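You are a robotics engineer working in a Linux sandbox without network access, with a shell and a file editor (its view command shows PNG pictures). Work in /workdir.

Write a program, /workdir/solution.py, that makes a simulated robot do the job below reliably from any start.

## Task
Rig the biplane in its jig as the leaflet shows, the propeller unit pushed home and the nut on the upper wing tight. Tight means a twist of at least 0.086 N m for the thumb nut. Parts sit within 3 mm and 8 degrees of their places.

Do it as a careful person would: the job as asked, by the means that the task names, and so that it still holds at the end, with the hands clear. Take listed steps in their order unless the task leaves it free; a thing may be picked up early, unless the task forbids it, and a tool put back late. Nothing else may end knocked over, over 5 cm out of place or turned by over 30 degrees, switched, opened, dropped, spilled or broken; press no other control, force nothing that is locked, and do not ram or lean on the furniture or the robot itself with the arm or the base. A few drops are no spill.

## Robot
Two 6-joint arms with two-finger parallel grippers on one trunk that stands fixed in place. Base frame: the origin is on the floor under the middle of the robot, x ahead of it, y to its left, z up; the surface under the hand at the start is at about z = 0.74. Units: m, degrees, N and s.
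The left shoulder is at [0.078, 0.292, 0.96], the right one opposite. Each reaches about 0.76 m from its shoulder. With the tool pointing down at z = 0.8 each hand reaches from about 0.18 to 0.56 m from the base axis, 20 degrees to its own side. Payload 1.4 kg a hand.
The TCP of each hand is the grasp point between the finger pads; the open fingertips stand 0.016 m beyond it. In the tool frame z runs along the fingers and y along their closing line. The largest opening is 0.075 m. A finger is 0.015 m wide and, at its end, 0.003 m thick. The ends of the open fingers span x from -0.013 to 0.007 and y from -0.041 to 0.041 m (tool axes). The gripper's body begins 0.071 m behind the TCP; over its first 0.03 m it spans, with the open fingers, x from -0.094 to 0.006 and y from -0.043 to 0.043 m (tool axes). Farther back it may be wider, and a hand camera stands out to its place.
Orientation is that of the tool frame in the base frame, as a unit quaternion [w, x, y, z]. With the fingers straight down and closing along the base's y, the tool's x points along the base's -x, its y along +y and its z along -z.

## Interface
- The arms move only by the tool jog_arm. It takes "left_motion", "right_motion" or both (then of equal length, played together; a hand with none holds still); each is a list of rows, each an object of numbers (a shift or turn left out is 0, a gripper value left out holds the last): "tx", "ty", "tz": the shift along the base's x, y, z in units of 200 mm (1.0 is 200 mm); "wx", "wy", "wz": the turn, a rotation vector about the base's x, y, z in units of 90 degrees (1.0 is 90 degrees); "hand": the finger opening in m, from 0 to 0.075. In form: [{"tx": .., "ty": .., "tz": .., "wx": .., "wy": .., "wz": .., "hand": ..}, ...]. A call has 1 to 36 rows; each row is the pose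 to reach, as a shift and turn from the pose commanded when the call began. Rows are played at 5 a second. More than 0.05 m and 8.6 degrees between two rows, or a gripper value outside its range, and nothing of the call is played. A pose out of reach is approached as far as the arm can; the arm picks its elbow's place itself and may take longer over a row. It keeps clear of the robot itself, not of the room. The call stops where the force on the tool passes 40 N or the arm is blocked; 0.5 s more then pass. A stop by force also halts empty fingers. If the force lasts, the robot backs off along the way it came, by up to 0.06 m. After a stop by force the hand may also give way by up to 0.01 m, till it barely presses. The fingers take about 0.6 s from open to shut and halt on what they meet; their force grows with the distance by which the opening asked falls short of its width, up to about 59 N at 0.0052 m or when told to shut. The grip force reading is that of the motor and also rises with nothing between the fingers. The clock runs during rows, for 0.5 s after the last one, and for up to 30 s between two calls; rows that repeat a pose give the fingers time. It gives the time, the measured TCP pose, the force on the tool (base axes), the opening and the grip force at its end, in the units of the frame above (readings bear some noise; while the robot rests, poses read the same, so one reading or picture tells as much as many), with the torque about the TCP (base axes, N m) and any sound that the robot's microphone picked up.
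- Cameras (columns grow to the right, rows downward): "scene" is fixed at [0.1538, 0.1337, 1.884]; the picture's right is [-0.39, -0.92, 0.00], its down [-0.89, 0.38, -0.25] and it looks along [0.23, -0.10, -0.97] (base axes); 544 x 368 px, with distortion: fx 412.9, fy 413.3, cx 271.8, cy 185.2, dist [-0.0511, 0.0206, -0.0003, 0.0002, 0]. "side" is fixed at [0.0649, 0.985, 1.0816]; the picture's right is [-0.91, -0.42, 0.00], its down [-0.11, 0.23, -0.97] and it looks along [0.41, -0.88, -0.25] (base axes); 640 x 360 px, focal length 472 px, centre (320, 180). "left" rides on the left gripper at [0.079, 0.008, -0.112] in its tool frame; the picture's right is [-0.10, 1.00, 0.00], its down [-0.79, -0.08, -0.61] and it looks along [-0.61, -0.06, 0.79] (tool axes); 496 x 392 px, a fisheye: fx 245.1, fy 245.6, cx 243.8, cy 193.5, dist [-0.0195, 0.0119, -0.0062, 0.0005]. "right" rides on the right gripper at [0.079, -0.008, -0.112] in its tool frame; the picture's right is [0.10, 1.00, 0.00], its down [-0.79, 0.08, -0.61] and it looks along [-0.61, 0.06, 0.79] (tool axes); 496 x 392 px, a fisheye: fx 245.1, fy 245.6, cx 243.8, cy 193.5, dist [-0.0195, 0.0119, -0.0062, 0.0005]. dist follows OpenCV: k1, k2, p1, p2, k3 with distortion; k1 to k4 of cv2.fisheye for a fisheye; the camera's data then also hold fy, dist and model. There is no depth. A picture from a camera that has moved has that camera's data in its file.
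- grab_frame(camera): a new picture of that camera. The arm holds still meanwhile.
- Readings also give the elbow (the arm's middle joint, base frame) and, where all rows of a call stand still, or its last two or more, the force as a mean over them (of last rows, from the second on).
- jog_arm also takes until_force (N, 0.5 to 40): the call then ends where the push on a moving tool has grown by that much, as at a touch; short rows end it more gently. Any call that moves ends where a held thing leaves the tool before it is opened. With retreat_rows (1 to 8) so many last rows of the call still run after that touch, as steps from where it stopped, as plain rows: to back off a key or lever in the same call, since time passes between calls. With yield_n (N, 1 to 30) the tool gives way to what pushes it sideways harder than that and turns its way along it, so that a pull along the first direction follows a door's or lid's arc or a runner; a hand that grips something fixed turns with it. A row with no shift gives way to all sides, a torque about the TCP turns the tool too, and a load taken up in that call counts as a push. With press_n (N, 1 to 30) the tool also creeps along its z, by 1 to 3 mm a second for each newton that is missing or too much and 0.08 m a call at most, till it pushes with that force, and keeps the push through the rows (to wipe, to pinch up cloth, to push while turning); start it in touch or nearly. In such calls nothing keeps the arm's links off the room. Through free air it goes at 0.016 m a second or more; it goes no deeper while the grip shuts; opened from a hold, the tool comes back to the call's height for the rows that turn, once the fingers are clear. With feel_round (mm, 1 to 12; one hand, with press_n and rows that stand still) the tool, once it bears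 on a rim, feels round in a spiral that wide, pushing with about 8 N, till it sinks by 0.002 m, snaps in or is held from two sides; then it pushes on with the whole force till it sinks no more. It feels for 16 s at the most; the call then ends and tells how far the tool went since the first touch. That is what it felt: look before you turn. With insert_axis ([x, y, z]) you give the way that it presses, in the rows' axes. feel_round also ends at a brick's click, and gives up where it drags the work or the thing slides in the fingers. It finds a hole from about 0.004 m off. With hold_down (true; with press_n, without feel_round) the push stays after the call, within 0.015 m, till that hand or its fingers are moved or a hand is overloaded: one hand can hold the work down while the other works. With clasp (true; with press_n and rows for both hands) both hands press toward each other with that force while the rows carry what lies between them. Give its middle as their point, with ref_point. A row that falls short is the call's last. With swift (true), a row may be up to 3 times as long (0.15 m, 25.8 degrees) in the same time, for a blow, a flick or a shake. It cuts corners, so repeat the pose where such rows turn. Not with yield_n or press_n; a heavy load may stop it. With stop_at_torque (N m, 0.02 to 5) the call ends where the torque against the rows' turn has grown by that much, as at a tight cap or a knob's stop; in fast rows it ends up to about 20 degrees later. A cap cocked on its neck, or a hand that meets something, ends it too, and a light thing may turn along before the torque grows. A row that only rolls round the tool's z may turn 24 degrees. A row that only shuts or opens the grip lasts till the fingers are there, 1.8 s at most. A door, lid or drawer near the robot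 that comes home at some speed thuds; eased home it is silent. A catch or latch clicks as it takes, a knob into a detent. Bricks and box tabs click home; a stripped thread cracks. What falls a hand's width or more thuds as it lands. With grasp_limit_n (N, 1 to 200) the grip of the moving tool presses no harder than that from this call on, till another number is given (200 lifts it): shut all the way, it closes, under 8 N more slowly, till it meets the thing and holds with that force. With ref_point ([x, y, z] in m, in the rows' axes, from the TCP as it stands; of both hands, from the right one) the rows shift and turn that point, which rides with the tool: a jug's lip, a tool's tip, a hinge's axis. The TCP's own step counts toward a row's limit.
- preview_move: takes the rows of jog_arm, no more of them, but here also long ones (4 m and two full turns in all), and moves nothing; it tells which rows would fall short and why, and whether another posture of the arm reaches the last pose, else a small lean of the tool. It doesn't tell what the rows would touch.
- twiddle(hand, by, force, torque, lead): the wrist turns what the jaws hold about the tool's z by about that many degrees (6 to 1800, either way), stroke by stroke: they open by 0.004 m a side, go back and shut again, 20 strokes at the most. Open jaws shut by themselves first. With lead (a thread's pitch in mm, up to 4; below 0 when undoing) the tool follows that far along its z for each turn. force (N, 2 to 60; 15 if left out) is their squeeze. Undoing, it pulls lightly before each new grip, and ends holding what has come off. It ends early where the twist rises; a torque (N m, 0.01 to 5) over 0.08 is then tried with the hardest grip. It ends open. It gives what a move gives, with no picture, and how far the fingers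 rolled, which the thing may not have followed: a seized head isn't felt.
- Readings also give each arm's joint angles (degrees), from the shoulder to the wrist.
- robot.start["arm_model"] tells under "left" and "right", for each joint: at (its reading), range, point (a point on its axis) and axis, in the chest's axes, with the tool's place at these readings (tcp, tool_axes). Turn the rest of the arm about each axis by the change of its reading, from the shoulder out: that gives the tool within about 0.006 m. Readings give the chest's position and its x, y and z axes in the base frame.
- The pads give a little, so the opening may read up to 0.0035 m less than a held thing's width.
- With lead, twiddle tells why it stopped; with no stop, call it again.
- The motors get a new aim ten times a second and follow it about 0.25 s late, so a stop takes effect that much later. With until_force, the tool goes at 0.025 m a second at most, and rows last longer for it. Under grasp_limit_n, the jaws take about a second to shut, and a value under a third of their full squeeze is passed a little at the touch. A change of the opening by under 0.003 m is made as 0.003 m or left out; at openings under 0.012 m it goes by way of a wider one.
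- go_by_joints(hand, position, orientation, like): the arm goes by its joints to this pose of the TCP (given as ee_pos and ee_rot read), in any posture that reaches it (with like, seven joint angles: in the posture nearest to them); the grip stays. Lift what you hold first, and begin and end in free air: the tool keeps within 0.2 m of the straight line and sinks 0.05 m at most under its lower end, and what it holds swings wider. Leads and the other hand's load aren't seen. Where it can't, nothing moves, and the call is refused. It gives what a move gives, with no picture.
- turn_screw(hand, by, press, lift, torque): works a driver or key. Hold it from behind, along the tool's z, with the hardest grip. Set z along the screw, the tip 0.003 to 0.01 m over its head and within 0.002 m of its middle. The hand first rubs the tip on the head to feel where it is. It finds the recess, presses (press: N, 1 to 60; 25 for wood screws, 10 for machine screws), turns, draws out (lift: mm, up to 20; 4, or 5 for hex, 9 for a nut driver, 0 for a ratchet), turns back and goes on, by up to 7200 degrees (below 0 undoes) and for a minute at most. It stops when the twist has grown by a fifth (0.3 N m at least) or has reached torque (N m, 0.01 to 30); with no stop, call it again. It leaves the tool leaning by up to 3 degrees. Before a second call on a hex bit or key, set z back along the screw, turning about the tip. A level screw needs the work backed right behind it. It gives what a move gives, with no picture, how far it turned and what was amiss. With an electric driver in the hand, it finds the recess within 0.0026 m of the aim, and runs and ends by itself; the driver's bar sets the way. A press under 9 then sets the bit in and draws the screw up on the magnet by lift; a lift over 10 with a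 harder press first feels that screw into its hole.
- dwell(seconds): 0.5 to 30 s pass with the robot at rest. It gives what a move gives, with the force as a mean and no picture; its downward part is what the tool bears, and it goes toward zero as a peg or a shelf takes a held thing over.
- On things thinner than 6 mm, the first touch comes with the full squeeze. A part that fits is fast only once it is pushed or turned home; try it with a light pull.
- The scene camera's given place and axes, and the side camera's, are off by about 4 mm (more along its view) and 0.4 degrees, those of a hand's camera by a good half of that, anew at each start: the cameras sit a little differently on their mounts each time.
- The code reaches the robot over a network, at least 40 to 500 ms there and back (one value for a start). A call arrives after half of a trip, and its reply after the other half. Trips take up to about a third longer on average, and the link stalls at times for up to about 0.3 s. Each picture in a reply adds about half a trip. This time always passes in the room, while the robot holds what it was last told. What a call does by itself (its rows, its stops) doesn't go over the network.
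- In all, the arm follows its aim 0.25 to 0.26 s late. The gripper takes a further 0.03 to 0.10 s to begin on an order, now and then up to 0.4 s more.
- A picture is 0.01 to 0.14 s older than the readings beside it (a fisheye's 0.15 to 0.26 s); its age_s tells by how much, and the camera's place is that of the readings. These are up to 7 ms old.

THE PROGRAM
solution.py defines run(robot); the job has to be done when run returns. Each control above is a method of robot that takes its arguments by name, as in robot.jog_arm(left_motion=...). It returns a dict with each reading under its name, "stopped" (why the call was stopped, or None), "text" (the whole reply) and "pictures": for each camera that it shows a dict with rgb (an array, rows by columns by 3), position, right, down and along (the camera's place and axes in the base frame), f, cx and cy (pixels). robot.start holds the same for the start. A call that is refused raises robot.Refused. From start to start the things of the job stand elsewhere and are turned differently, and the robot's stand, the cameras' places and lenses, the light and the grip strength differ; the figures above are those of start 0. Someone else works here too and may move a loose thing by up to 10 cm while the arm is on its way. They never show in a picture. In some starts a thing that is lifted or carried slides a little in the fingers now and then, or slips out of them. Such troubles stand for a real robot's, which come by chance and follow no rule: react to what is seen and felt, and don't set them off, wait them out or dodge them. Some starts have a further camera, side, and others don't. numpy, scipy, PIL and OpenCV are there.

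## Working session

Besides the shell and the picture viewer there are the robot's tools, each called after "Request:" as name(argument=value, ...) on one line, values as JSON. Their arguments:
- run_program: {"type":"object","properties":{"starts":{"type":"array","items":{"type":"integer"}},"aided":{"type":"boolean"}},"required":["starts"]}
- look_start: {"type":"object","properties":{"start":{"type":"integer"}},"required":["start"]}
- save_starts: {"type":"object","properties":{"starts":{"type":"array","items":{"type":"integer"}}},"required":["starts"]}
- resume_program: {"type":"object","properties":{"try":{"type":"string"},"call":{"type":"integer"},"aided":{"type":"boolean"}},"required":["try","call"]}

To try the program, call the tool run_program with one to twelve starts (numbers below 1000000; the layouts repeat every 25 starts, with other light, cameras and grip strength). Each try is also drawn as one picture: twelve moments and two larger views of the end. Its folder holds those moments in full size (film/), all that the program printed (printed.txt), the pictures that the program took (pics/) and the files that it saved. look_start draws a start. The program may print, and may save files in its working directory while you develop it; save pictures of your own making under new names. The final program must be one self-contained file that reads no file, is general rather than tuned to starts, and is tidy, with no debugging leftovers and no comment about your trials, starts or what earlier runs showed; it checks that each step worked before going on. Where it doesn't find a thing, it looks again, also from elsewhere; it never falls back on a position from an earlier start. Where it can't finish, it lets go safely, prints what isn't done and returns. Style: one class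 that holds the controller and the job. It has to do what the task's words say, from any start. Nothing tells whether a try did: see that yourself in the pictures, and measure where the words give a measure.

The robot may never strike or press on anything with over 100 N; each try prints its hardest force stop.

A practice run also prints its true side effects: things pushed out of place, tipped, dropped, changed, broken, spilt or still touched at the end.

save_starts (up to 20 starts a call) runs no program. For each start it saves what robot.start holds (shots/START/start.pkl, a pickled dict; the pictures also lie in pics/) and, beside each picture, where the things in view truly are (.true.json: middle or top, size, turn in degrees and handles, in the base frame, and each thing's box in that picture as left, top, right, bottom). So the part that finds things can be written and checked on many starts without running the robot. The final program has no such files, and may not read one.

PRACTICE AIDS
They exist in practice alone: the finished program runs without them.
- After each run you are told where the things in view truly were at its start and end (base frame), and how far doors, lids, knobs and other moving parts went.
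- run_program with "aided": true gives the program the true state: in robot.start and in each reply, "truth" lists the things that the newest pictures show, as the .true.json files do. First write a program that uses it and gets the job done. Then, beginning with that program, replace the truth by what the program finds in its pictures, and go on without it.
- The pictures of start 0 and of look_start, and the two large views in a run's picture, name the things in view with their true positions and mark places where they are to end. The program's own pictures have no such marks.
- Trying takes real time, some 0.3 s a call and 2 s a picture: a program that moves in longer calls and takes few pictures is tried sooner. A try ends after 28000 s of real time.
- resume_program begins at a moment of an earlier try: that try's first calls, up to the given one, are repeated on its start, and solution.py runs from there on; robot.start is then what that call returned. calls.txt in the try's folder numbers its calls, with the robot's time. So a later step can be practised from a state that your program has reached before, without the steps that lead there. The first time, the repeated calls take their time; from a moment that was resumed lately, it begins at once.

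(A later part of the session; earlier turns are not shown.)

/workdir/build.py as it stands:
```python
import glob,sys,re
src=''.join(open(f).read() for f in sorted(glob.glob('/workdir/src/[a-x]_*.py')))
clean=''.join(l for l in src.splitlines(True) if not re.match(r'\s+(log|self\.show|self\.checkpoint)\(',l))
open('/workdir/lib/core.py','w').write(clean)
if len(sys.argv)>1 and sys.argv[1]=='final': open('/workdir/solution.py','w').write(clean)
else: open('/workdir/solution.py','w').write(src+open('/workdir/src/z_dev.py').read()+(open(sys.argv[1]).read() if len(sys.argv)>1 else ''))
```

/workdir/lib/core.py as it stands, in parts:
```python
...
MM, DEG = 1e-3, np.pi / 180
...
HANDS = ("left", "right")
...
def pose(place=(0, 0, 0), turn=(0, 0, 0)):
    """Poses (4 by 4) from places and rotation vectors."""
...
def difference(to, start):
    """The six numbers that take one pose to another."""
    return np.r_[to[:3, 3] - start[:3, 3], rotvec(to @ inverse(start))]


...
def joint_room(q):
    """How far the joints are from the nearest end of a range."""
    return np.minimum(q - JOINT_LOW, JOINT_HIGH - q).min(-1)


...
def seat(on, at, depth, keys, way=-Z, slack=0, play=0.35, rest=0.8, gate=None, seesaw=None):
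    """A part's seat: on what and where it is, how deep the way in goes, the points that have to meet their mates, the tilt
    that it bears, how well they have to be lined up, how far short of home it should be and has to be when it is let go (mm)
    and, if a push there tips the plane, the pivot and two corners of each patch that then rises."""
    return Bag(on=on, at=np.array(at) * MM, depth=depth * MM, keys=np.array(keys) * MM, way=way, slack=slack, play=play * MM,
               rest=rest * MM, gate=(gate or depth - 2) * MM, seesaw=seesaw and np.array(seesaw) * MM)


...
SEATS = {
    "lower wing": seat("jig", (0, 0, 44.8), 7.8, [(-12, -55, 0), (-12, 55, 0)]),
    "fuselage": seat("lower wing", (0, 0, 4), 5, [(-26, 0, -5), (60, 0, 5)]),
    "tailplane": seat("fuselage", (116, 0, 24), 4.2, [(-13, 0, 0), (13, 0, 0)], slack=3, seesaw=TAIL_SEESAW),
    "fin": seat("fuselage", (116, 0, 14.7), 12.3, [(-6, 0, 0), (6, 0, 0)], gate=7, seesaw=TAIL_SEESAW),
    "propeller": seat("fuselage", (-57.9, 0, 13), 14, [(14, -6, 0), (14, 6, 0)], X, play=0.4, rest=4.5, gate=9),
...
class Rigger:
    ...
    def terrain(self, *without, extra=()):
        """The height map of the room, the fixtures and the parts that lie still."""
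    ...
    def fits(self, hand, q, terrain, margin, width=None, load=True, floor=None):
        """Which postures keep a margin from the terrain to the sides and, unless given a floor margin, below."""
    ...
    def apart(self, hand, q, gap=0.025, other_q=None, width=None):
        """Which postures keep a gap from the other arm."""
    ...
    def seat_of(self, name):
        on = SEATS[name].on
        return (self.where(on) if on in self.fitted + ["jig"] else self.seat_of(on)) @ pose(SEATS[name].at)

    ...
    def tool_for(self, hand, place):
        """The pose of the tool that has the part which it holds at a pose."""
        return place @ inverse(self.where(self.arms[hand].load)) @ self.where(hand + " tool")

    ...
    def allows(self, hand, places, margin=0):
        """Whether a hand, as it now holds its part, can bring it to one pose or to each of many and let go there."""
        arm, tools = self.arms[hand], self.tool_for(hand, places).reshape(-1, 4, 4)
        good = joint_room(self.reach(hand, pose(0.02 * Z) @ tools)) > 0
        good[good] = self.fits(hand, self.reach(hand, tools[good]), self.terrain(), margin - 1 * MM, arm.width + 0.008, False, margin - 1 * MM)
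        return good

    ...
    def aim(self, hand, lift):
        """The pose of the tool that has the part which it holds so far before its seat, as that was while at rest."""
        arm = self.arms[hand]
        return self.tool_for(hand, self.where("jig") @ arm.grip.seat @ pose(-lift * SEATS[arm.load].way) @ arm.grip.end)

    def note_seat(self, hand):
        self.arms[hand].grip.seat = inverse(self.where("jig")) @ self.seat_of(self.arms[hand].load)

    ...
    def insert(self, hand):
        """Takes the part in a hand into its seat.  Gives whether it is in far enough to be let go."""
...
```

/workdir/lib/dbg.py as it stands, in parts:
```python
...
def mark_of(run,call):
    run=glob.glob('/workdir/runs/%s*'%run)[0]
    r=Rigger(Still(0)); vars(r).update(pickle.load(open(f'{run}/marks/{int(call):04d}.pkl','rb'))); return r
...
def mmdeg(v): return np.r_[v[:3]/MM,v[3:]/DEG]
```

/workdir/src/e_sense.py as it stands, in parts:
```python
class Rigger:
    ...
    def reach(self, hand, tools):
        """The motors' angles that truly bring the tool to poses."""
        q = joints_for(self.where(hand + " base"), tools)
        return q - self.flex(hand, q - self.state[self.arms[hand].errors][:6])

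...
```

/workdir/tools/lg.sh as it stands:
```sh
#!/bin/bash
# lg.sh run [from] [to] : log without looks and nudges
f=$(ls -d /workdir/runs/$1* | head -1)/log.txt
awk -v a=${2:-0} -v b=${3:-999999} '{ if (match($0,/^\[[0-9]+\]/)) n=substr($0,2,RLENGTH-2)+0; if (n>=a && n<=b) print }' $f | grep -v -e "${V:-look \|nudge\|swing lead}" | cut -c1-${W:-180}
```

```bash
cd /workdir; for s in 201 209 210 212 213 215 216 217 219 220 208 200; do echo "== $s"; grep -E "plan tailplane|take tailplane|put_down tailplane|fitted tailplane|set_aside tailplane" runs/043_start$s/log.txt | head -14 | cut -c1-130; done
```

```text
== 201
[179] plan tailplane left  6.4 lean 42 43 at [  0.   -13.94   3.3 ] 2.4s
[195] take tailplane True width 37.0 force 30.6 off plan [ 0.27 -2.6  -0.73 -0.96 -0.04 -0.19]
[244] MARK fitted tailplane clock 530.6 cpu 83 16:39:33
== 209
[239] plan tailplane left  8.2 lean 55 56 at [  0.   -13.63   3.3 ] 4.9s
[253] take tailplane True width 37.1 force 26.9 off plan [ 0.    1.09  0.36  0.57 -0.01  0.01]
[321] MARK fitted tailplane clock 507.0 cpu 107 16:41:16
== 210
[188] plan tailplane left  5.4 lean 24 23 at [ 0.   13.47  3.3 ] 2.9s
[200] take tailplane True width 37.0 force 28.6 off plan [ 0.25  0.47 -0.23  0.25  0.03  0.42]
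[292] MARK fitted tailplane clock 500.5 cpu 92 16:39:50
== 212
[176] plan tailplane left spot 8.7 lean 0 0 at [ 0.   -3.87  3.3 ] 4.6s
[186] take tailplane True width 37.4 force 28.5 off plan [-0.58  0.19 -0.65  0.26  0.5  -0.05]
[192] put_down tailplane True [-91.95 316.32  14.18   3.22  -0.18   0.38]
[195] plan tailplane right  4.4 lean 49 49 at [  0.5  -28.08   1.5 ] 2.5s
[212] take tailplane False width 53.8 force 0.2 off plan [  1.56  22.8  -19.96   0.82   0.84  -0.57]
[215] plan tailplane left  4.1 lean 26 35 at [ 0.5 32.   1.5] 2.7s
[227] take tailplane True width 34.3 force 29.9 off plan [-2.06 -0.13 -0.4  -2.08  0.24  2.79]
[244] set_aside tailplane
[252] put_down tailplane True [-87.49 318.34  15.53  -0.36  -0.66   1.78]
[257] plan tailplane right  4.1 lean 48 48 at [  0.5 -27.9   1.5] 2.5s
[273] take tailplane False width 53.8 force 0.1 off plan [  1.18  21.04 -21.45   0.19   0.84   0.59]
[276] plan tailplane NONE
[289] plan tailplane NONE
[299] plan tailplane NONE
== 213
[172] plan tailplane left  9.6 lean 25 27 at [ 0.  14.   3.3] 5.3s
[190] take tailplane False width 55.0 force 0.1 off plan [ -9.64 -15.35 -36.25   1.41   3.26   0.02]
[193] plan tailplane left  10.3 lean 24 27 at [ 0.   13.39  3.3 ] 4.8s
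[210] take tailplane True width 37.0 force 28.5 off plan [ 0.08 -0.28 -0.57 -0.2  -0.    0.38]
[413] set_aside tailplane
[419] put_down tailplane True [-92.43 299.31  14.69  -2.41  -0.21   0.29]
[505] plan tailplane left  6.6 lean 33 32 at [ 0.   13.68  3.3 ] 2.5s
[516] take tailplane True width 37.0 force 29.1 off plan [-0.08 -0.36 -0.22 -0.33 -0.39  0.62]
[662] set_aside tailplane
[670] put_down tailplane True [-71.31 314.55  14.95  -1.1    0.16  -0.1 ]
[676] plan tailplane left spot 9.3 lean 10 10 at [0.   4.57 3.3 ] 5.8s
[688] take tailplane True width 37.3 force 29.1 off plan [ 0.08 -1.02 -0.68  0.21 -0.27 -0.12]
[694] put_down tailplane True [-91.07 293.74  14.69  -0.1    0.12   0.06]
[699] plan tailplane left  5.8 lean 28 30 at [ 0.5  30.11  1.5 ] 2.5s
== 215
[166] plan tailplane left spot 7.3 lean 1 1 at [0.   2.04 1.5 ] 5.5s
[177] take tailplane True width 37.4 force 28.5 off plan [ 0.24 -0.71 -0.71 -0.24 -0.11  0.29]
[183] put_down tailplane True [-91.54 291.26  14.3   -3.87  -0.56  -0.06]
[186] plan tailplane left  4.3 lean 14 14 at [ 0.5  29.44  1.5 ] 2.6s
[196] take tailplane True width 35.2 force 26.3 off plan [-0.44 -0.74 -0.36 -0.5   0.4   1.29]
[237] MARK fitted tailplane clock 527.6 cpu 80 16:40:32
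== 216
[140] plan tailplane left spot 12.9 lean 6 6 at [ 0.   -2.64  1.5 ] 5.6s
[159] take tailplane True width 37.0 force 30.2 off plan [ 0.27  0.18 -0.61  0.46  0.11  0.  ]
[165] put_down tailplane True [-92.75 316.75  14.04   4.98  -0.58   0.14]
[168] plan tailplane right  7.1 lean 54 53 at [  0.5  -30.89   1.5 ] 5.3s
[184] take tailplane True width 32.9 force 30.6 off plan [ 0.45 -0.86 -2.59  0.02  0.    0.  ]
== 217
[167] plan tailplane left  6.8 lean 45 46 at [  0.   -13.98   3.3 ] 2.7s
[180] take tailplane False width 52.9 force 0.1 off plan [  4.59 -20.83 -15.9    1.96  -0.14  -0.12]
[183] plan tailplane left  6.9 lean 46 48 at [  0.   -13.91   3.3 ] 2.6s
[197] take tailplane True width 37.1 force 26.6 off plan [ 0.56  0.69  1.98 -0.07 -0.63 -0.46]
[331] MARK fitted tailplane clock 543.9 cpu 103 16:41:23
== 219
[187] plan tailplane left  5.9 lean 25 25 at [ 0.   13.96  3.3 ] 2.7s
[198] take tailplane True width 36.9 force 27.1 off plan [ 0.13 -1.4  -0.55 -0.36 -0.05 -0.35]
[246] MARK fitted tailplane clock 520.4 cpu 81 16:39:09
== 220
[175] plan tailplane left spot 6.4 lean 5 5 at [0.   5.12 3.3 ] 5.3s
[188] take tailplane True width 37.3 force 29.6 off plan [ 0.21 -0.81 -0.5  -1.    0.79 -0.6 ]
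[196] put_down tailplane True [-91.7  291.83  14.62  -8.29   0.53   0.1 ]
[201] plan tailplane right  3.7 lean 35 35 at [ 0.5 26.8  1.5] 2.4s
[216] take tailplane True width 35.6 force 27.4 off plan [-0.76 -0.53  0.21 -0.38 -0.67  0.24]
[342] MARK fitted tailplane clock 662.0 cpu 105 16:43:14
== 208
[195] plan tailplane left spot 9.0 lean 15 15 at [ 0.   -0.88  3.3 ] 5.1s
[210] take tailplane True width 37.6 force 25.5 off plan [ 0.38  0.47  0.22 -0.15 -0.3   0.22]
[216] put_down tailplane True [-94.34 318.84  13.49  -5.95  -0.65  -0.07]
[220] plan tailplane right  5.5 lean 57 57 at [  0.  -16.    1.5] 2.5s
[243] take tailplane True width 36.9 force 26.9 off plan [ 0.14  1.08 -0.62  1.23 -0.13  0.01]
[297] MARK fitted tailplane clock 584.9 cpu 92 16:41:30
== 200
[184] plan tailplane left spot 8.1 lean 1 1 at [ 0.   -2.04  3.3 ] 5.7s
[198] take tailplane True width 37.4 force 29.2 off plan [-0.13 -1.85 -0.23  0.1   0.56 -0.27]
[204] put_down tailplane True [-93.49 291.21  15.32   2.36  -0.06  -0.02]
[210] plan tailplane left  4.7 lean 7 7 at [ 0.5  19.58  1.5 ] 2.9s
[220] take tailplane True width 36.7 force 29.0 off plan [ 0.12  0.37  0.59 -0.27  0.41 -0.22]
[267] MARK fitted tailplane clock 554.5 cpu 91 16:40:52
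```

```bash
cd /workdir; cat tools/ins.py | head -40; python3 tools/ins.py 043 tailplane,fin,left_strut,right_strut 2>&1 | cut -c1-190
```

```text
"""ins.py runprefix [part] : one line for each insertion"""
import sys,re,glob
for d in sorted(glob.glob('/workdir/runs/%s*'%sys.argv[1])):
    L=open(d+'/log.txt').read().split('\n'); cur=None; plan={}; guard=''
    for l in L:
        m=re.match(r'\[(\d+)\] *(.*)',l)
        if not m: continue
        c,t=int(m[1]),m[2]
        if t.startswith('plan ') and 'lean' in t: p=re.match(r'plan (.*) (left|right) .*lean (\d+) (\d+)',t); plan[p[1]]=p[2][0]+p[4]
        if t.startswith('guarding'): guard='G'
        if t.startswith('MARK ready'): cur=re.match(r'MARK ready (.*) clock',t)[1]; c0=c; o=[]; n=0; g=guard; guard=''
        if not cur: continue
        h=re.search(r'gaps \[(.*?)\].*doubt (.*)',t)
        if h:
            v=list(map(float,h[1].split())); k=0 if cur=='propeller' else 2; z=sum(v[k::3])/len(v[k::3])*(-1 if k==0 else 1)
            if t.startswith('miss'): n+=1; dd=float(h[2])
            elif t.split()[0] in('swung','shaken','lowered') or t.startswith('confirm '+cur):
                if n: o.append('%dm(%.1f)'%(n,dd)); n=0
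                o.append(dict(swung='w',shaken='S',lowered='l',confirm='=')[t.split()[0]]+'%.1f'%z)
        if t.startswith(('MARK fitted','TROUBLE')):
            if n: o.append('%dm(%.1f)'%(n,dd))
            if len(sys.argv)<3 or any(a in cur for a in sys.argv[2:]): print('%-11s'%cur,d[-3:],c0,plan.get(cur,''),g,' '.join(o),'' if 'fitted' in t else '!!'+t[8:40])
            cur=None
```

```bash
cd /workdir; python3 tools/ins.py 04[23] tailplane fin strut 2>&1 | sort -s -k1,2 | cut -c1-170
```

```text
fin         103 301 r59  8m(0.5) w16.0 S7.5 l9.7 l11.9 l12.6 l12.4 !!the fin didn't go in
fin         103 369 r59 G 9m(0.5) w7.4 l-0.7 =-0.7 
fin         104 344 r18 G 7m(0.6) w9.5 l-1.4 =-0.6 
fin         105 293 r49 G 2m(0.9) w8.8 l-1.6 S-0.9 l-0.5 =-1.2 
fin         107 524 r21 G 8m(0.5) w10.5 S-0.5 =-0.6 
fin         111 274 r29 G 5m(0.7) w13.0 S6.3 l-0.7 =-0.3 
fin         114 283 r38 G 4m(0.9) w9.7 l-0.5 =-0.4 
fin         122 477 r32 G 5m(0.6) w9.4 l0.6 =-0.0 
fin         123 309 r27 G 7m(0.5) w8.4 l-0.0 =-1.0 
fin         124 317 r59  7m(0.5) w9.4 l9.5 l9.6 l9.6 l9.3 !!the fin didn't go in
fin         124 384 r59 G 8m(0.5) w6.3 l-0.7 =-0.9 
fin         200 297 r58 G 6m(0.6) w9.9 !!the fin didn't go in
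fin         200 348 r58 G 4m(0.5) w9.2 l-0.4 =-0.8 
fin         201 280 r28 G 5m(0.5) w13.7 S1.3 l0.0 =-0.2 
fin         208 327 r41 G 5m(0.5) w9.9 l0.2 =-0.0 
fin         209 353 r41 G 11m(0.4) w9.8 l1.9 S-0.2 =0.0 
fin         210 321 r41 G 12m(0.6) w13.7 S10.6 6m(0.6) w3.6 l1.4 l4.2 S0.7 l2.5 =-0.0 
fin         215 268 r48 G 4m(0.6) w13.6 S10.1 !!the fin didn't go in
fin         215 315 r48 G 6m(0.5) w10.2 !!the fin didn't go in
fin         217 362 r38 G 7m(0.5) w11.5 S2.8 l3.2 S-1.0 =-1.6 
fin         219 275 r39 G 6m(0.6) w9.6 l7.5 S-0.2 =0.1 
fin         220 377 r28 G 5m(0.4) w10.8 S3.4 l2.7 S-0.7 =-0.1 
left strut  103 864 r68  27m(1.3) w9.4 S12.5 !!the left strut didn't go in
left strut  103 1078 r68  33m(1.4) w9.1 S12.8 30m(0.5) w7.2 l1.6 S1.7 l4.1 S0.0 l-0.9 l1.1 =0.1 
left strut  104 616 r8  10m(0.9) w10.2 S1.1 l-0.1 =-0.3 
left strut  107 717 r5  10m(0.8) w7.9 l6.1 l5.9 l5.6 l4.3 =-0.1 
left strut  114 540 r24  6m(1.4) w7.3 l0.1 =-0.2 
left strut  123 524 r15  6m(1.4) w9.0 l-0.1 =-0.1 
left strut  124 622 r69  8m(0.5) w7.2 l0.3 =0.3 
left strut  200 525 r67  8m(0.8) w10.1 S1.5 l0.0 l0.1 !!the left strut didn't go in
left strut  201 575 r21  4m(1.5) w6.9 l-1.3 l1.7 S2.5 l7.7 =-0.3 
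left strut  201 945 l5  9m(2.1) w9.3 S1.9 l-0.7 =-0.8 
left strut  208 604 r37  18m(0.9) w10.2 S3.6 !!the left strut didn't go in
left strut  209 583 r32  5m(0.6) w9.1 S5.0 =-0.5 
left strut  210 598 r41  6m(0.7) w8.2 l0.1 =-0.2 
left strut  217 698 r33  6m(1.2) w6.2 l0.4 =0.4 
left strut  219 457 r41  6m(0.5) w9.2 S1.1 l-0.4 =-0.1 
left strut  220 681 r14  6m(0.6) w7.7 l0.3 l0.4 =0.3 
right strut 103 1352 r19 G 5m(0.9) w9.0 S2.0 l0.3 =0.2 
right strut 104 704 r0 G 4m(1.0) w8.9 l0.5 =0.4 
right strut 107 810 r9 G 13m(0.5) w10.7 S10.9 3m(0.5) w10.2 S10.4 4m(0.5) w9.9 S9.9 4m(0.5) w9.3 S4.2 l2.0 S0.2 l0.5 =-0.2 
right strut 114 605 r12 G 14m(0.8) w9.6 S2.4 8m(0.9) w10.0 S6.2 l0.5 =-0.5 
right strut 123 596 r5 G 3m(0.6) w9.3 S5.2 l-0.3 =-0.5 
right strut 124 700 r12 G 14m(0.6) w9.6 S5.3 l0.2 =-1.3 
right strut 201 1018 r5 G 4m(0.5) w9.6 S1.0 l0.1 =-1.0 
right strut 209 646 r10 G 4m(0.6) w6.9 l0.1 =-0.0 
right strut 210 664 r3 G 4m(0.8) w9.4 S0.7 =-0.0 
right strut 217 782 r5 G 6m(0.6) w9.4 S4.6 l1.5 S0.2 =-0.3 
right strut 219 529 r4 G 5m(0.6) w9.5 S6.3 l-0.3 =-0.7 
right strut 220 746 r13 G 7m(0.5) w9.6 S4.3 l0.3 =-0.1 
tailplane   103 225 l18 G 4m(0.3) w3.2 S3.6 3m(0.4) w2.1 S-1.4 =-0.9 
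tailplane   104 219 l48 G 5m(0.4) w11.0 S4.8 3m(0.3) w2.3 S4.8 10m(0.3) w3.0 S0.2 =-0.7 
tailplane   105 216 l10 G 8m(0.4) w1.1 l1.1 S-2.0 l-1.0 =-0.5 
tailplane   107 282 l57 G 3m(0.6) w1.8 l2.1 S-0.1 l4.3 S2.2 l2.6 l2.4 !!the tailplane didn't go in
tailplane   107 464 r29 G 5m(0.4) w-0.4 =-0.6 
tailplane   111 217 l38 G 5m(0.3) w0.5 =-0.3 
tailplane   114 215 r46 G 7m(0.6) w0.7 =-0.4 
tailplane   116 219 r57 G 5m(4.0) !!the tailplane slipped out of the
tailplane   122 419 r49 G 4m(0.4) w2.1 S-0.8 =-0.3 
tailplane   122 789 l57  8m(0.7) w3.1 S4.7 8m(0.8) w2.4 S1.5 !!the tailplane didn't go in
tailplane   122 973 l49  6m(0.3) w2.5 S2.8 5m(0.4) w1.8 l-1.2 =-0.4 
tailplane   123 240 r32 G 7m(0.4) w1.4 l-0.6 =-0.6 
tailplane   124 240 l6 G 10m(0.3) w2.0 l-0.7 =-0.6 
tailplane   200 237 l7 G 4m(0.3) w-0.9 =-0.4 
tailplane   201 210 l43 G 5m(0.3) w-0.3 =-0.0 
tailplane   208 260 r57 G 6m(0.8) w5.0 S-0.6 =0.2 
tailplane   209 267 l56 G 12m(0.6) w-0.2 =-0.2 
tailplane   210 214 l23 G 6m(0.3) w3.7 S-2.1 9m(0.3) w2.5 S-0.8 =-0.1 
tailplane   213 232 l27 G 39m(0.3) w5.7 S6.0 !!the tailplane didn't go in
tailplane   213 528 l32 G 27m(0.3) !!the tailplane didn't go in
tailplane   215 212 l14 G 3m(0.3) w1.1 l-0.1 =-0.0 
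tailplane   217 211 l48 G 9m(0.3) w3.4 S4.3 20m(0.3) w-0.1 =0.2 
tailplane   219 217 l25 G 5m(0.3) w0.5 =-0.3 
tailplane   220 234 r35 G 24m(0.3) w-0.0 =-0.1 
```

```bash
cd /workdir; V='nudge\|miss ' tools/lg.sh 043_start208 668 705 | cut -c1-170; echo; V='nudge\|miss ' tools/lg.sh 043_start200 545 575 | cut -c1-170
```

```text
[668]   swing lead 3.14 [-0.02  0.78  0.1   0.01  0.02 -0.04] sunk 8.16
[669]   swing lead 3.44 [-0.02  1.23  0.04  0.04  0.02 -0.01] sunk 12.26
[671] refit lower wing 0.11 -> 0.56 [ 0.62  1.29  6.37 -7.63 -0.06  0.13]
[671] reseat lower wing 0.56 0.56 [ 0.31  1.55 14.08 -0.09  0.55 -0.72]
[671] refit fin 0.29 -> 0.77 [-0.11 -0.36  0.32 -0.38  0.05 -0.1 ]
[671] refit fuselage 0.24 -> 0.58 [ 0.08  0.31 -0.1   0.08 -0.24 -0.3 ]
[671] refit tailplane 0.20 -> 0.67 [-0.04 -0.16 -0.29 -0.05  0.27  0.23]
[671] refit pylon 0.18 -> 0.59 [-0.16  0.19 -0.09  0.29  0.17 -0.01]
[671] look right q 0.32 jig 75/0.36 LW 140/0.56 fin 15/0.77 UW 87/0.72 fus 151/0.58 tai 43/0.67 pro 84/0.10 pyl 32/0.59 LS 12/0.19
[672] reseat lower wing 0.47 0.47 [ 0.22  1.28 14.44 -0.26  0.31 -0.17]
[672] look left q 0.61 jig 72/0.60 LW 88/0.47 UW 58/0.68 fus 34/0.57 tai 12/0.64 pyl 10/0.73 LS 24/0.25
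[672]     swung gaps [-0.74 -1.98  9.86 -0.77 -1.96 10.63] rot [ 6.54 -3.14  0.29] doubt 0.90
[675] reseat lower wing 0.08 0.08 [ 0.26  1.27 14.54 -0.26  0.3  -0.05]
[675] look right q 0.30 jig 79/0.59 LW 132/0.08 fin 14/0.33 UW 85/0.75 fus 145/0.09 tai 39/0.14 pro 112/0.09 pyl 33/0.16 LS 12/0.23
[676] reseat lower wing 0.17 0.17 [ 0.34  1.26 14.56 -0.17  0.29 -0.02]
[676] refit fuselage 0.03 -> 0.43 [ 0.97 -6.87  6.04 -4.49  1.03  4.74]
[676] reseat fuselage 0.43 0.43 [  0.75 -10.38   5.15   0.42  -2.5    4.89]
[676] look left q 0.47 jig 71/0.59 LW 87/0.17 UW 58/0.70 fus 17/0.43 tai 12/0.46 pyl 6/0.02 LS 18/0.17
[676]     shaken gaps [-5.58 -4.67  3.33 -5.59 -4.43  3.92] rot [ 5.38 -2.35  1.1 ] doubt 0.92
[678] refit lower wing 0.28 -> 0.52 [ 1.24  0.01 -2.29  3.47  0.57  2.41]
[678] reseat lower wing 0.52 0.52 [ 3.81  0.54  8.99 -1.09  0.16  1.2 ]
[678] refit fuselage 0.11 -> 0.60 [-0.97  6.04 -5.68  2.56 -0.69 -3.76]
[678] refit propeller 0.30 -> 0.58 [-0.17 -0.07 -0.08 -0.42 -0.91  0.07]
[678] refit pylon 0.30 -> 0.58 [ 0.15  0.    0.05 -0.03 -0.1  -0.02]
[678] look right q 0.54 jig 62/0.59 LW 144/0.52 UW 84/0.70 fin 14/0.58 LS 13/0.22 fus 153/0.60 tai 42/0.38 pro 56/0.58 pyl 32/0.58
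[679] reseat lower wing 0.52 0.52 [ 4.11  0.73  8.64 -0.6   0.34  0.72]
[679] look left q 0.63 jig 73/0.59 LW 95/0.52 UW 59/0.70 fus 49/0.66 tai 14/0.63 pyl 14/0.63 LS 28/0.37
[679]     ABORT level 0 belied 0 0 gaps [-0.55 -1.64 21.65 -0.56 -2.27 21.67] rot [ 4.32 -0.16 -2.55] doubt 0.93
[681] reseat lower wing 0.58 0.58 [ 4.27  0.71  8.57 -0.56  0.32  0.73]
[681] look right q 0.64 jig 68/0.63 LW 146/0.58 fin 14/0.76 UW 85/0.72 fus 152/0.60 tai 43/0.64 pro 53/0.58 pyl 33/0.59 LS 13/0.32
[682] reseat lower wing 0.50 0.50 [ 4.36  0.76  8.48 -0.45  0.37  0.62]
[682] look left q 0.63 jig 76/0.60 LW 96/0.50 UW 59/0.71 fus 51/0.67 tai 12/0.60 pyl 14/0.64 LS 25/0.32
[682]     ABORT level 0 belied 0 0 gaps [ 0.41 -1.02 20.95  0.39 -1.58 20.93] rot [ 3.98 -0.03 -2.3 ] doubt 0.90
[684] reseat lower wing 0.57 0.57 [ 4.44  0.71  8.47 -0.44  0.33  0.65]
[684] look right q 0.64 jig 68/0.62 LW 147/0.57 fin 14/0.79 UW 85/0.73 fus 153/0.62 tai 43/0.70 pro 50/0.59 pyl 33/0.58 LS 11/0.32
[685] reseat lower wing 0.49 0.49 [ 4.5   0.74  8.43 -0.38  0.35  0.61]
[685] look left q 0.62 jig 76/0.58 LW 96/0.49 UW 59/0.69 fus 51/0.66 tai 12/0.61 pyl 14/0.65 LS 25/0.37
[685]     ABORT level 0 belied 0 0 gaps [ 0.57 -0.93 21.24  0.56 -1.5  21.22] rot [ 4.01 -0.03 -2.32] doubt 0.90
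[689] reseat lower wing 0.57 0.57 [ 4.51  0.71  8.45 -0.39  0.32  0.63]
[689] look right q 0.64 jig 70/0.64 LW 144/0.57 fin 15/0.79 UW 86/0.72 fus 153/0.60 tai 41/0.69 pro 85/0.61 pyl 32/0.58 LS 14/0.18
[690] reseat lower wing 0.47 0.47 [ 4.54  0.73  8.41 -0.35  0.34  0.6 ]
[690] look left q 0.60 jig 73/0.59 LW 94/0.47 UW 59/0.66 fus 45/0.65 tai 14/0.51 pyl 14/0.65 LS 27/0.29
[690]     ABORT level 0 belied 1 0 gaps [-1.83 -3.16 13.86 -1.84 -3.73 13.74] rot [ 3.44  0.45 -2.34] doubt 0.90
[691] TROUBLE the left strut didn't go in
[691] MARK trouble clock 1307.0 cpu 203 16:55:17
[695] reseat lower wing 0.49 0.49 [ 4.66  0.69  8.33 -0.2   0.31  0.52]
[695] look left q 0.62 jig 43/0.43 LW 98/0.49 fin 28/0.74 RS 10/0.73 fus 125/0.69 nut 8/0.57 tai 32/0.58 pro 28/0.61 pyl 26/0.64 LS 4/0.87
[699] reseat lower wing 0.51 0.51 [ 4.82  0.63  8.21 -0.17  0.24  0.48]
[699] look right q 0.67 jig 47/0.53 LW 72/0.51 fin 22/0.79 UW 30/0.83 fus 121/0.65 tai 27/0.74 pro 30/0.72 pyl 21/0.74 LS 14/0.57
[699]     confirm pylon gaps [-0.38  0.34  0.16 -0.4  -0.3  -0.01] rot [ 0.24  0.54 -2.04] doubt 0.28
[699]     confirm propeller gaps [-0.85  0.35 -0.49 -0.73  0.35 -0.63] rot [-0.7  -3.8  -0.55] doubt 0.34
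[699]     confirm fin gaps [-0.2  -0.71 -0.01 -0.21 -0.76 -0.3 ] rot [-0.91  1.43 -0.26] doubt 0.42
[699]     confirm fuselage gaps [ 0.09 -0.01 -0.18 -0.11  0.1   1.4 ] rot [-0.15 -1.06  0.06] doubt 0.29
[699]     confirm lower wing gaps [ 4.82  0.63  8.21 -0.17  0.24  0.48] rot [-4.03  0.09  2.6 ] doubt 0.28
[702] reseat lower wing 0.52 0.52 [ 4.75  0.63  8.25 -0.2   0.25  0.5 ]
[702] look left q 0.58 jig 79/0.56 LW 145/0.52 fin 13/0.71 RS 16/0.56 UW 12/0.59 fus 115/0.50 tai 41/0.68 pro 51/0.39 pyl 27/0.78
[702] inspect lower wing True [ 2.26  0.98 49.14  2.57  0.2  -4.04] doubt 0.3
[702]     DISPLACED lower wing gaps [ 4.75  0.63  8.25 -0.2   0.25  0.5 ] rot [-4.04  0.11  2.58] doubt 0.25
[704] reseat fuselage 0.57 0.57 [ 2.18 -0.38  4.42  1.92  4.21  5.58]
[704] look left q 0.63 jig 88/0.64 UW 45/0.63 LW 152/0.55 fin 15/0.71 fus 126/0.57 tai 36/0.63 pro 76/0.36 pyl 30/0.61
[704] search lower wing left True [ 1.96  0.69 49.27  2.5   0.36 -4.1 ]
[704] inspect lower wing True [ 1.98  0.68 49.28  2.46  0.38 -4.1 ] doubt 0.6

[545]   swing lead 2.49 [ 0.03  0.43 -0.25  0.12 -0.02  0.02] sunk 3.28
[547] look right q 0.54 jig 62/0.46 LW 90/0.51 fin 14/0.67 UW 60/0.72 fus 96/0.53 pro 53/0.28 pyl 15/0.81 tai 21/0.50 LS 29/0.38
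[548] look left q 0.69 jig 87/0.67 LW 62/0.60 fin 16/0.73 UW 17/0.87 fus 48/0.69 tai 27/0.57 LS 21/0.59
[550] look right q 0.53 jig 62/0.48 LW 84/0.53 fin 14/0.72 UW 60/0.70 fus 96/0.51 pro 63/0.27 pyl 16/0.84 tai 20/0.51 LS 29/0.38
[551] look left q 0.69 jig 88/0.67 LW 69/0.61 fin 15/0.73 UW 17/0.88 fus 49/0.67 tai 27/0.59 LS 25/0.57
[553] look right q 0.54 jig 63/0.49 LW 88/0.53 fin 14/0.64 UW 60/0.70 fus 96/0.52 pro 56/0.27 pyl 16/0.83 tai 20/0.50 LS 29/0.37
[554] look left q 0.68 jig 88/0.66 LW 67/0.60 fin 15/0.73 UW 17/0.88 fus 49/0.68 tai 27/0.58 LS 25/0.61
[555]   swing lead 2.49 [-0.04  0.12  0.08 -0.01  0.02  0.01] sunk 1.79
[556]   swing lead 2.79 [ 0.    0.59  0.06 -0.03  0.03 -0.  ] sunk 6.73
[557]   swing lead 3.09 [-0.03  0.83  0.   -0.    0.    0.01] sunk 9.01
[559] refit left strut 0.34 -> 0.52 [-7.77 -1.45  2.15  0.27  7.07 -0.73]
[559] look right q 0.52 jig 79/0.47 LW 82/0.50 fin 13/0.68 UW 59/0.68 fus 125/0.48 pro 53/0.28 pyl 15/0.83 tai 19/0.67 LS 23/0.52
[560] look left q 0.70 jig 86/0.68 LW 65/0.57 fin 16/0.74 UW 17/0.88 fus 39/0.81 tai 27/0.58 LS 22/0.41
[560]     swung gaps [-7.85 -1.42 11.05 -7.98 -1.44  9.14] rot [-0.41  7.82 -0.07] doubt 4.60
[563] refit left strut 0.30 -> 0.46 [ 0.89  1.11  0.11  1.99 -1.42  2.24]
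[563] look right q 0.49 jig 99/0.42 LW 79/0.44 fin 12/0.77 UW 61/0.70 fus 133/0.42 pro 49/0.31 pyl 14/0.83 tai 19/0.46 LS 21/0.46
[564] refit left strut 0.17 -> 0.50 [ 6.68  1.9  -1.9   1.6  -5.4  -0.26]
[564] look left q 0.68 jig 85/0.68 LW 63/0.50 fin 17/0.76 UW 17/0.88 fus 40/0.80 tai 27/0.51 LS 11/0.50
[564]     shaken gaps [-0.55  1.18  1.72 -0.57  1.8   1.35] rot [2.7  1.58 2.5 ] doubt 2.93
[564] MARK entered left strut clock 1071.9 cpu 165 16:50:53
[566] refit lower wing 0.11 -> 0.46 [-3.57 -1.53  6.09 -5.73 -1.24 -2.76]
[566] reseat lower wing 0.46 0.46 [-6.43 -0.62 11.48 -1.4  -1.3   0.3 ]
[566] refit fin 0.35 -> 0.76 [-0.55 -0.73  0.2  -0.94  0.91 -0.04]
[566] refit fuselage 0.12 -> 0.45 [-0.33  0.69 -0.19  0.1  -0.05 -1.05]
[566] reseat propeller 0.13 0.13 [ 3.77 -1.78 -6.65  2.95 -1.86 -5.52]
[566] look right q 0.30 jig 113/0.43 LW 84/0.46 fin 13/0.76 UW 58/0.72 fus 158/0.45 pro 65/0.13 pyl 13/0.47 tai 24/0.01 LS 16/0.58
[567] reseat lower wing 0.56 0.56 [-7.08  0.1  10.9  -0.46 -0.67 -0.36]
[567] look left q 0.69 jig 91/0.68 LW 57/0.56 UW 17/0.87 fus 33/0.79 tai 25/0.53 fin 13/0.74 LS 17/0.51
[567]     lowered gaps [ 0.07  1.27 -0.11  0.01  2.49  0.14] rot [ 6.15 -0.79  5.05] doubt 0.81
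[568] STOP jog_arm stopped in row 21 (right hand): the arm was blocked; the commanded pose is now the measured one
[570] refit lower wing 0.19 -> 0.44 [-0.14 -0.37 -0.54  2.04 -0.08 -1.17]
[570] reseat lower wing 0.44 0.44 [-8.4  -0.27  8.    0.5  -0.88  0.69]
[570] refit fuselage 0.32 -> 0.47 [-2.79  0.1  -0.06 -0.03  0.   -1.79]
[570] reseat fuselage 0.47 0.47 [-0.57  0.33 -0.13 -0.54 -0.49 -0.47]
[570] reseat propeller 0.21 0.21 [ 6.71 -2.96 -4.81  5.24 -3.08 -4.06]
[570] refit pylon 0.30 -> 0.84 [ 0.13 -0.13  0.16 -0.01 -0.36 -0.27]
[570] look right q 0.39 jig 116/0.52 LW 76/0.44 fin 13/0.51 UW 55/0.73 fus 163/0.47 pro 56/0.21 pyl 13/0.84 tai 18/0.32 LS 21/0.20
[571] reseat lower wing 0.58 0.58 [-12.81   0.35   7.88  -0.38  -0.59   0.64]
[571] look left q 0.70 jig 92/0.68 LW 52/0.58 fin 9/0.66 UW 17/0.87 fus 27/0.79 tai 25/0.57 LS 16/0.58
[571]     lowered gaps [ 0.32  2.   -0.19  0.27  3.11  0.4 ] rot [ 7.11 -2.16  4.67] doubt 0.71
[572] TROUBLE the left strut didn't go in
[572] MARK trouble clock 1092.2 cpu 169 16:51:27
[573] travel right False [-25. -25.  30.  80.   0.   0.] 1.3s
```

```bash
cd /workdir; export OMP_NUM_THREADS=1 OPENBLAS_NUM_THREADS=1; python3 build.py >/dev/null; cat > /tmp/nw.py <<'E'
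import sys; sys.path.insert(0,'/workdir/lib')
from dbg import *
for run,call in (('043_start201',469),('043_start208',488),('043_start212',227),('043_start213',210),('043_start213',652),('043_start213',711),('043_start216',184),('043_start219',329),('043_start219',642)):
    r=mark_of(run,call); hand=next(h for h in HANDS if r.arms[h].load); arm=r.arms[hand]; name=arm.load; seat=SEATS[name]
    r.note_seat(hand); place=r.seat_of(name)@arm.grip.end; tool=r.tool_for(hand,place)
    q=r.reach(hand,tool); q2=r.reach(hand,pose(.02*Z)@tool); q3=r.reach(hand,r.aim(hand,seat.depth+.012)); t=r.terrain()
    print(run[-3:],call,name,hand,'allows',r.allows(hand,place),'q',q/DEG,'room',joint_room(q)/DEG,joint_room(q2)/DEG,joint_room(q3)/DEG,'lean %.0f'%np.degrees(np.arccos(-tool[2,2])))
    print('    fits',[bool(r.fits(hand,q[None],t,m*MM,arm.width+.008,False,m*MM)[0]) for m in(-3,-2,-1,0,1)],'hover',[bool(r.fits(hand,q3[None],t,m*MM)[0]) for m in(-2,0,1,2)],'apart',r.apart(hand,q3[None],.012),'end',mmdeg(difference(arm.grip.end,pose())),'width %.1f'%(arm.width/MM))
E
python3 /tmp/nw.py; for s in "201 440 470" "208 440 490" "219 305 330" "219 620 645"; do set -- $s; echo == $1; V='look \|nudge\|swing lead\|miss \|reseat' tools/lg.sh 043_start$1 $2 $3 | cut -c1-150; done
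```

```text
201 469 pylon left allows [ True] q [-43.38  59.07 -42.1   76.67   2.37  47.44] room 8.325998016638097 3.976222478796953 -3.056833635663709 lean 2
    fits [True, True, True, True, True] hover [False, False, False, False] apart [ True] end [-0.1   0.07 -0.04  0.03  0.02 -0.06] width 33.3
208 488 pylon right allows [False] q [ 37.58  67.33 -59.27  76.04  -5.59  35.67] room -2.267502572092993 -14.630996032353607 -19.278763312203214 lean 8
    fits [False, False, False, False, False] hover [False, False, False, False] apart [ True] end [-0.13  0.14 -0.05 -0.09 -0.01 -0.01] width 11.4
212 227 tailplane left allows [False] q [ -18.17   76.95  -61.42   60.11  -30.38 -104.82] room -4.4198789548241235 -9.241924267240124 -8.242867432242988 lean 33
    fits [False, False, False, False, False] hover [False, False, False, False] apart [ True] end [ 0.02 -0.   -0.07 -0.01 -0.29 -0.01] width 34.3
213 210 tailplane left allows [False] q [ -16.62   71.1   -54.64   62.27  -26.38 -110.07] room 2.363935071536647 -1.7768086327704027 -0.936035111732671 lean 27
    fits [True, True, True, True, True] hover [False, False, False, False] apart [ True] end [ 0.25 -0.18  2.77 -3.   -0.93  0.74] width 37.0
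213 652 tailplane left allows [False] q [ -16.23   75.95  -63.89   68.2   -27.54 -108.62] room -6.893596718969397 -19.091312890834022 -14.650867962946629 lean 28
    fits [False, False, False, False, False] hover [False, False, False, False] apart [ True] end [-0.03  0.06  0.79  0.88 -0.27 -0.16] width 37.0
213 711 tailplane left allows [False] q [-22.69  66.72 -52.44  55.86 -24.32  64.29] room 4.560511426601654 -0.7358676104616948 0.3765191132689382 lean 29
    fits [True, True, True, True, True] hover [True, True, True, True] apart [ True] end [ 0.04 -0.04  1.14 -1.27 -0.39 -0.02] width 35.1
216 184 tailplane right allows [False] q [ 13.16  71.06 -53.48  44.95  50.12 -73.07] room 3.5216895443051506 -0.03552212163245864 0.6811315681947225 lean 53
    fits [True, True, True, True, True] hover [True, True, True, True] apart [ True] end [ 0.03 -0.01  0.11  0.   -1.08 -0.01] width 32.9
219 329 propeller right allows [ True] q [ 58.89  38.     2.85  30.59 -26.63  55.02] room 51.11497247202378 50.73831950540094 48.01240706396136 lean 33
    fits [True, True, True, True, True] hover [True, False, False, False] apart [ True] end [-0.05  0.03  0.1  -0.01 -0.04  0.  ] width 21.5
219 642 nut right allows [False] q [ 46.6   72.9  -76.52  87.59   2.12   0.59] room -19.517041799070444 -19.51181511062209 -19.51284366931195 lean 5
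    fits [False, False, False, False, False] hover [False, False, False, False] apart [ True] end [-0.02 -0.   -0.01  0.    0.   -0.  ] width 18.7
== 201
[441] settle left True [-0.74  0.75 -1.17  0.42 -0.01 -0.04] in 2
[444] settle left True [ 0.01  0.35  0.17  0.18  0.46 -0.06] in 2
[452] inspect propeller True [-57.99   0.21  60.23   0.44  -2.76   0.76] doubt 0.9
[452] MARK fitted propeller clock 978.5 cpu 134 16:47:00
[456] inspect pylon True [-102.16  -29.87   -0.03  -79.1     0.16   -0.08] doubt 0.2
[456] plan pylon left  5.8 lean 4 4 at [ 0.   -2.38 12.25] 2.4s
[463] settle left True [-0.94  0.19  0.03 -0.03 -0.05 -0.05] in 1
[465] settle left True [ 0.33  0.42 -0.93  0.24  0.11 -0.04] in 1
[469] take pylon True width 33.3 force 28.9 off plan [ 0.54 -0.09 -2.02 -1.01  5.61 -0.29]
[469] travel left False [-43.3   59.82 -54.23  88.06   2.37  47.51] 1.2s
[469] TROUBLE there is no way to the seat of the pylon
[469] MARK trouble clock 1030.1 cpu 141 16:47:46
== 208
[440] settle left True [-0.28 -0.14 -0.14  1.32 -0.24 -0.47] in 3
[450] search propeller left False
[450] inspect propeller False
[450]     pressed gaps [-78.73   6.3  -50.38 -81.24 -17.39 -51.41] rot [-173.82   18.21    3.89] doubt 6.36
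[452] press left 2 [0.09 0.01 0.  ] [-43.93  27.31  40.73  -1.05 -22.83  50.97]
[454] settle left True [-0.96 -0.01 -0.49  0.09  0.2   0.  ] in 1
[458] settle left True [ 0.23 -0.33 -0.36 -0.24 -0.19 -0.02] in 2
[461] STOP jog_arm stopped in row 31 (left hand): the force on the tool passed its limit at 53 N (the readings are from after the stop); the commanded
[462] REFUSED go_by_joints it found no way there; nothing moved
[463] STOP jog_arm out of reach
[464] REFUSED go_by_joints it found no way there; nothing moved
[465] STOP jog_arm out of reach
[466] REFUSED go_by_joints it found no way there; nothing moved
[467] STOP jog_arm out of reach
[468] REFUSED go_by_joints it found no way there; nothing moved
[468] travel left False [ 25. -25.  30.  80.   0.   0.] 1.1s
[468] travel left False [-45.45  29.95   7.54  24.13   4.86  35.61] 1.0s
[469] STOP jog_arm out of reach
[470] travel left False [-43.64  17.87  26.25  27.96  -9.43  75.25] 0.5s
[470] travel left False [-45.31  38.22 -15.05  53.93  23.04 -33.16] 1.1s
[470] travel left False [-27.59  49.2  -26.29  76.68 -12.27 -77.72] 1.0s
[470] travel left False [ 25. -25.  30.  80.   0.   0.] 0.9s
[470] travel left False [ 25. -25.  30.  80.   0.   0.] 1.0s
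[471] inspect propeller True [-58.    -0.06  61.8    0.03  -0.11  -0.27] doubt 2.5
[471] MARK fitted propeller clock 900.6 cpu 136 16:47:14
[471] travel left False [ 25. -25.  30.  80.   0.   0.] 1.2s
[471] travel left False [ 25. -25.  30.  80.   0.   0.] 1.0s
[471] travel left False [ 25. -25.  30.  80.   0.   0.] 1.1s
[471] travel left False [-53.12  63.4  -49.8   56.44   4.68 -54.84] 1.1s
[473] inspect pylon True [-123.42 -183.7     0.13  -81.91   -0.14   -0.06] doubt 0.3
[473] plan pylon right  1.5 lean 9 15 at [ 8.27  0.   15.47] 1.4s
[480] settle right True [ 1.69 -0.37  0.25  0.15 -0.2   0.07] in 1
[484] settle right True [ 0.44 -0.43  0.89  0.17  0.24 -0.02] in 3
[488] take pylon True width 11.4 force 31.3 off plan [ 0.06 -1.75  0.6   6.42  1.82  0.12]
[488] TROUBLE there is no way to the seat of the pylon
[488] MARK trouble clock 953.0 cpu 145 16:48:00
== 219
[305] refit fuselage 0.29 -> 0.42 [ 0.05 -0.18  0.64 -0.1   0.68 -0.3 ]
[305]     shaken gaps [ 1.97  0.05 -0.32  1.97  0.21 -0.05] rot [-0.39 -1.28  0.77] doubt 0.94
[305] MARK inserted fin clock 628.7 cpu 92 16:41:40
[310]     confirm fin gaps [ 0.04 -0.07  0.06  0.04  0.05  0.06] rot [-0.03  0.02  0.55] doubt 0.61
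[310] MARK fitted fin clock 636.4 cpu 93 16:41:46
[316] inspect propeller True [   3.36 -363.36   15.87    4.65    0.05    0.18] doubt 0.3
[316] plan propeller right  3.1 lean 34 34 at [-12.1    0.     4.65] 3.3s
[320] settle right True [ 0.91 -0.05  1.04 -0.   -0.35 -0.03] in 1
[322] settle right True [ 0.28 -0.04  0.29  0.03 -0.15 -0.17] in 1
[326] take propeller True width 21.5 force 27.4 off plan [ 1.29  0.4   0.11  0.58 -0.97  1.13]
[328] STOP jog_arm out of reach
[329] travel right False [ 62.05  35.9    6.2   31.   -27.46  58.48] 1.5s
[329] TROUBLE there is no way to the seat of the propeller
[329] MARK trouble clock 697.2 cpu 101 16:42:38
== 219
[623]     confirm upper wing gaps [-0.1  -0.52  0.07 -0.11 -0.6   0.08 -0.36 -0.56  0.05  0.16 -0.56  0.1 ] rot [ 0.03 -0.02 -0.25] doubt 0.61
[623] MARK fitted upper wing clock 1255.0 cpu 170 16:53:14
[626] inspect nut True [ 142.55 -254.28    0.27   15.51    0.14    0.42] doubt 0.6
[626] plan nut right  1.4 lean 5 10 at [ 0.    0.   10.98] 1.3s
[632] settle right True [ 1.74 -0.33  0.74 -0.14 -0.13 -0.01] in 1
[638] settle right True [ 0.27  0.43 -0.46  0.3  -0.15 -0.09] in 5
[642] take nut True width 18.7 force 28.1 off plan [ 0.24  1.69 -0.96 -5.51 -0.68 -0.04]
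[642] TROUBLE there is no way to the seat of the nut
[642] MARK trouble clock 1301.2 cpu 173 16:53:45
```

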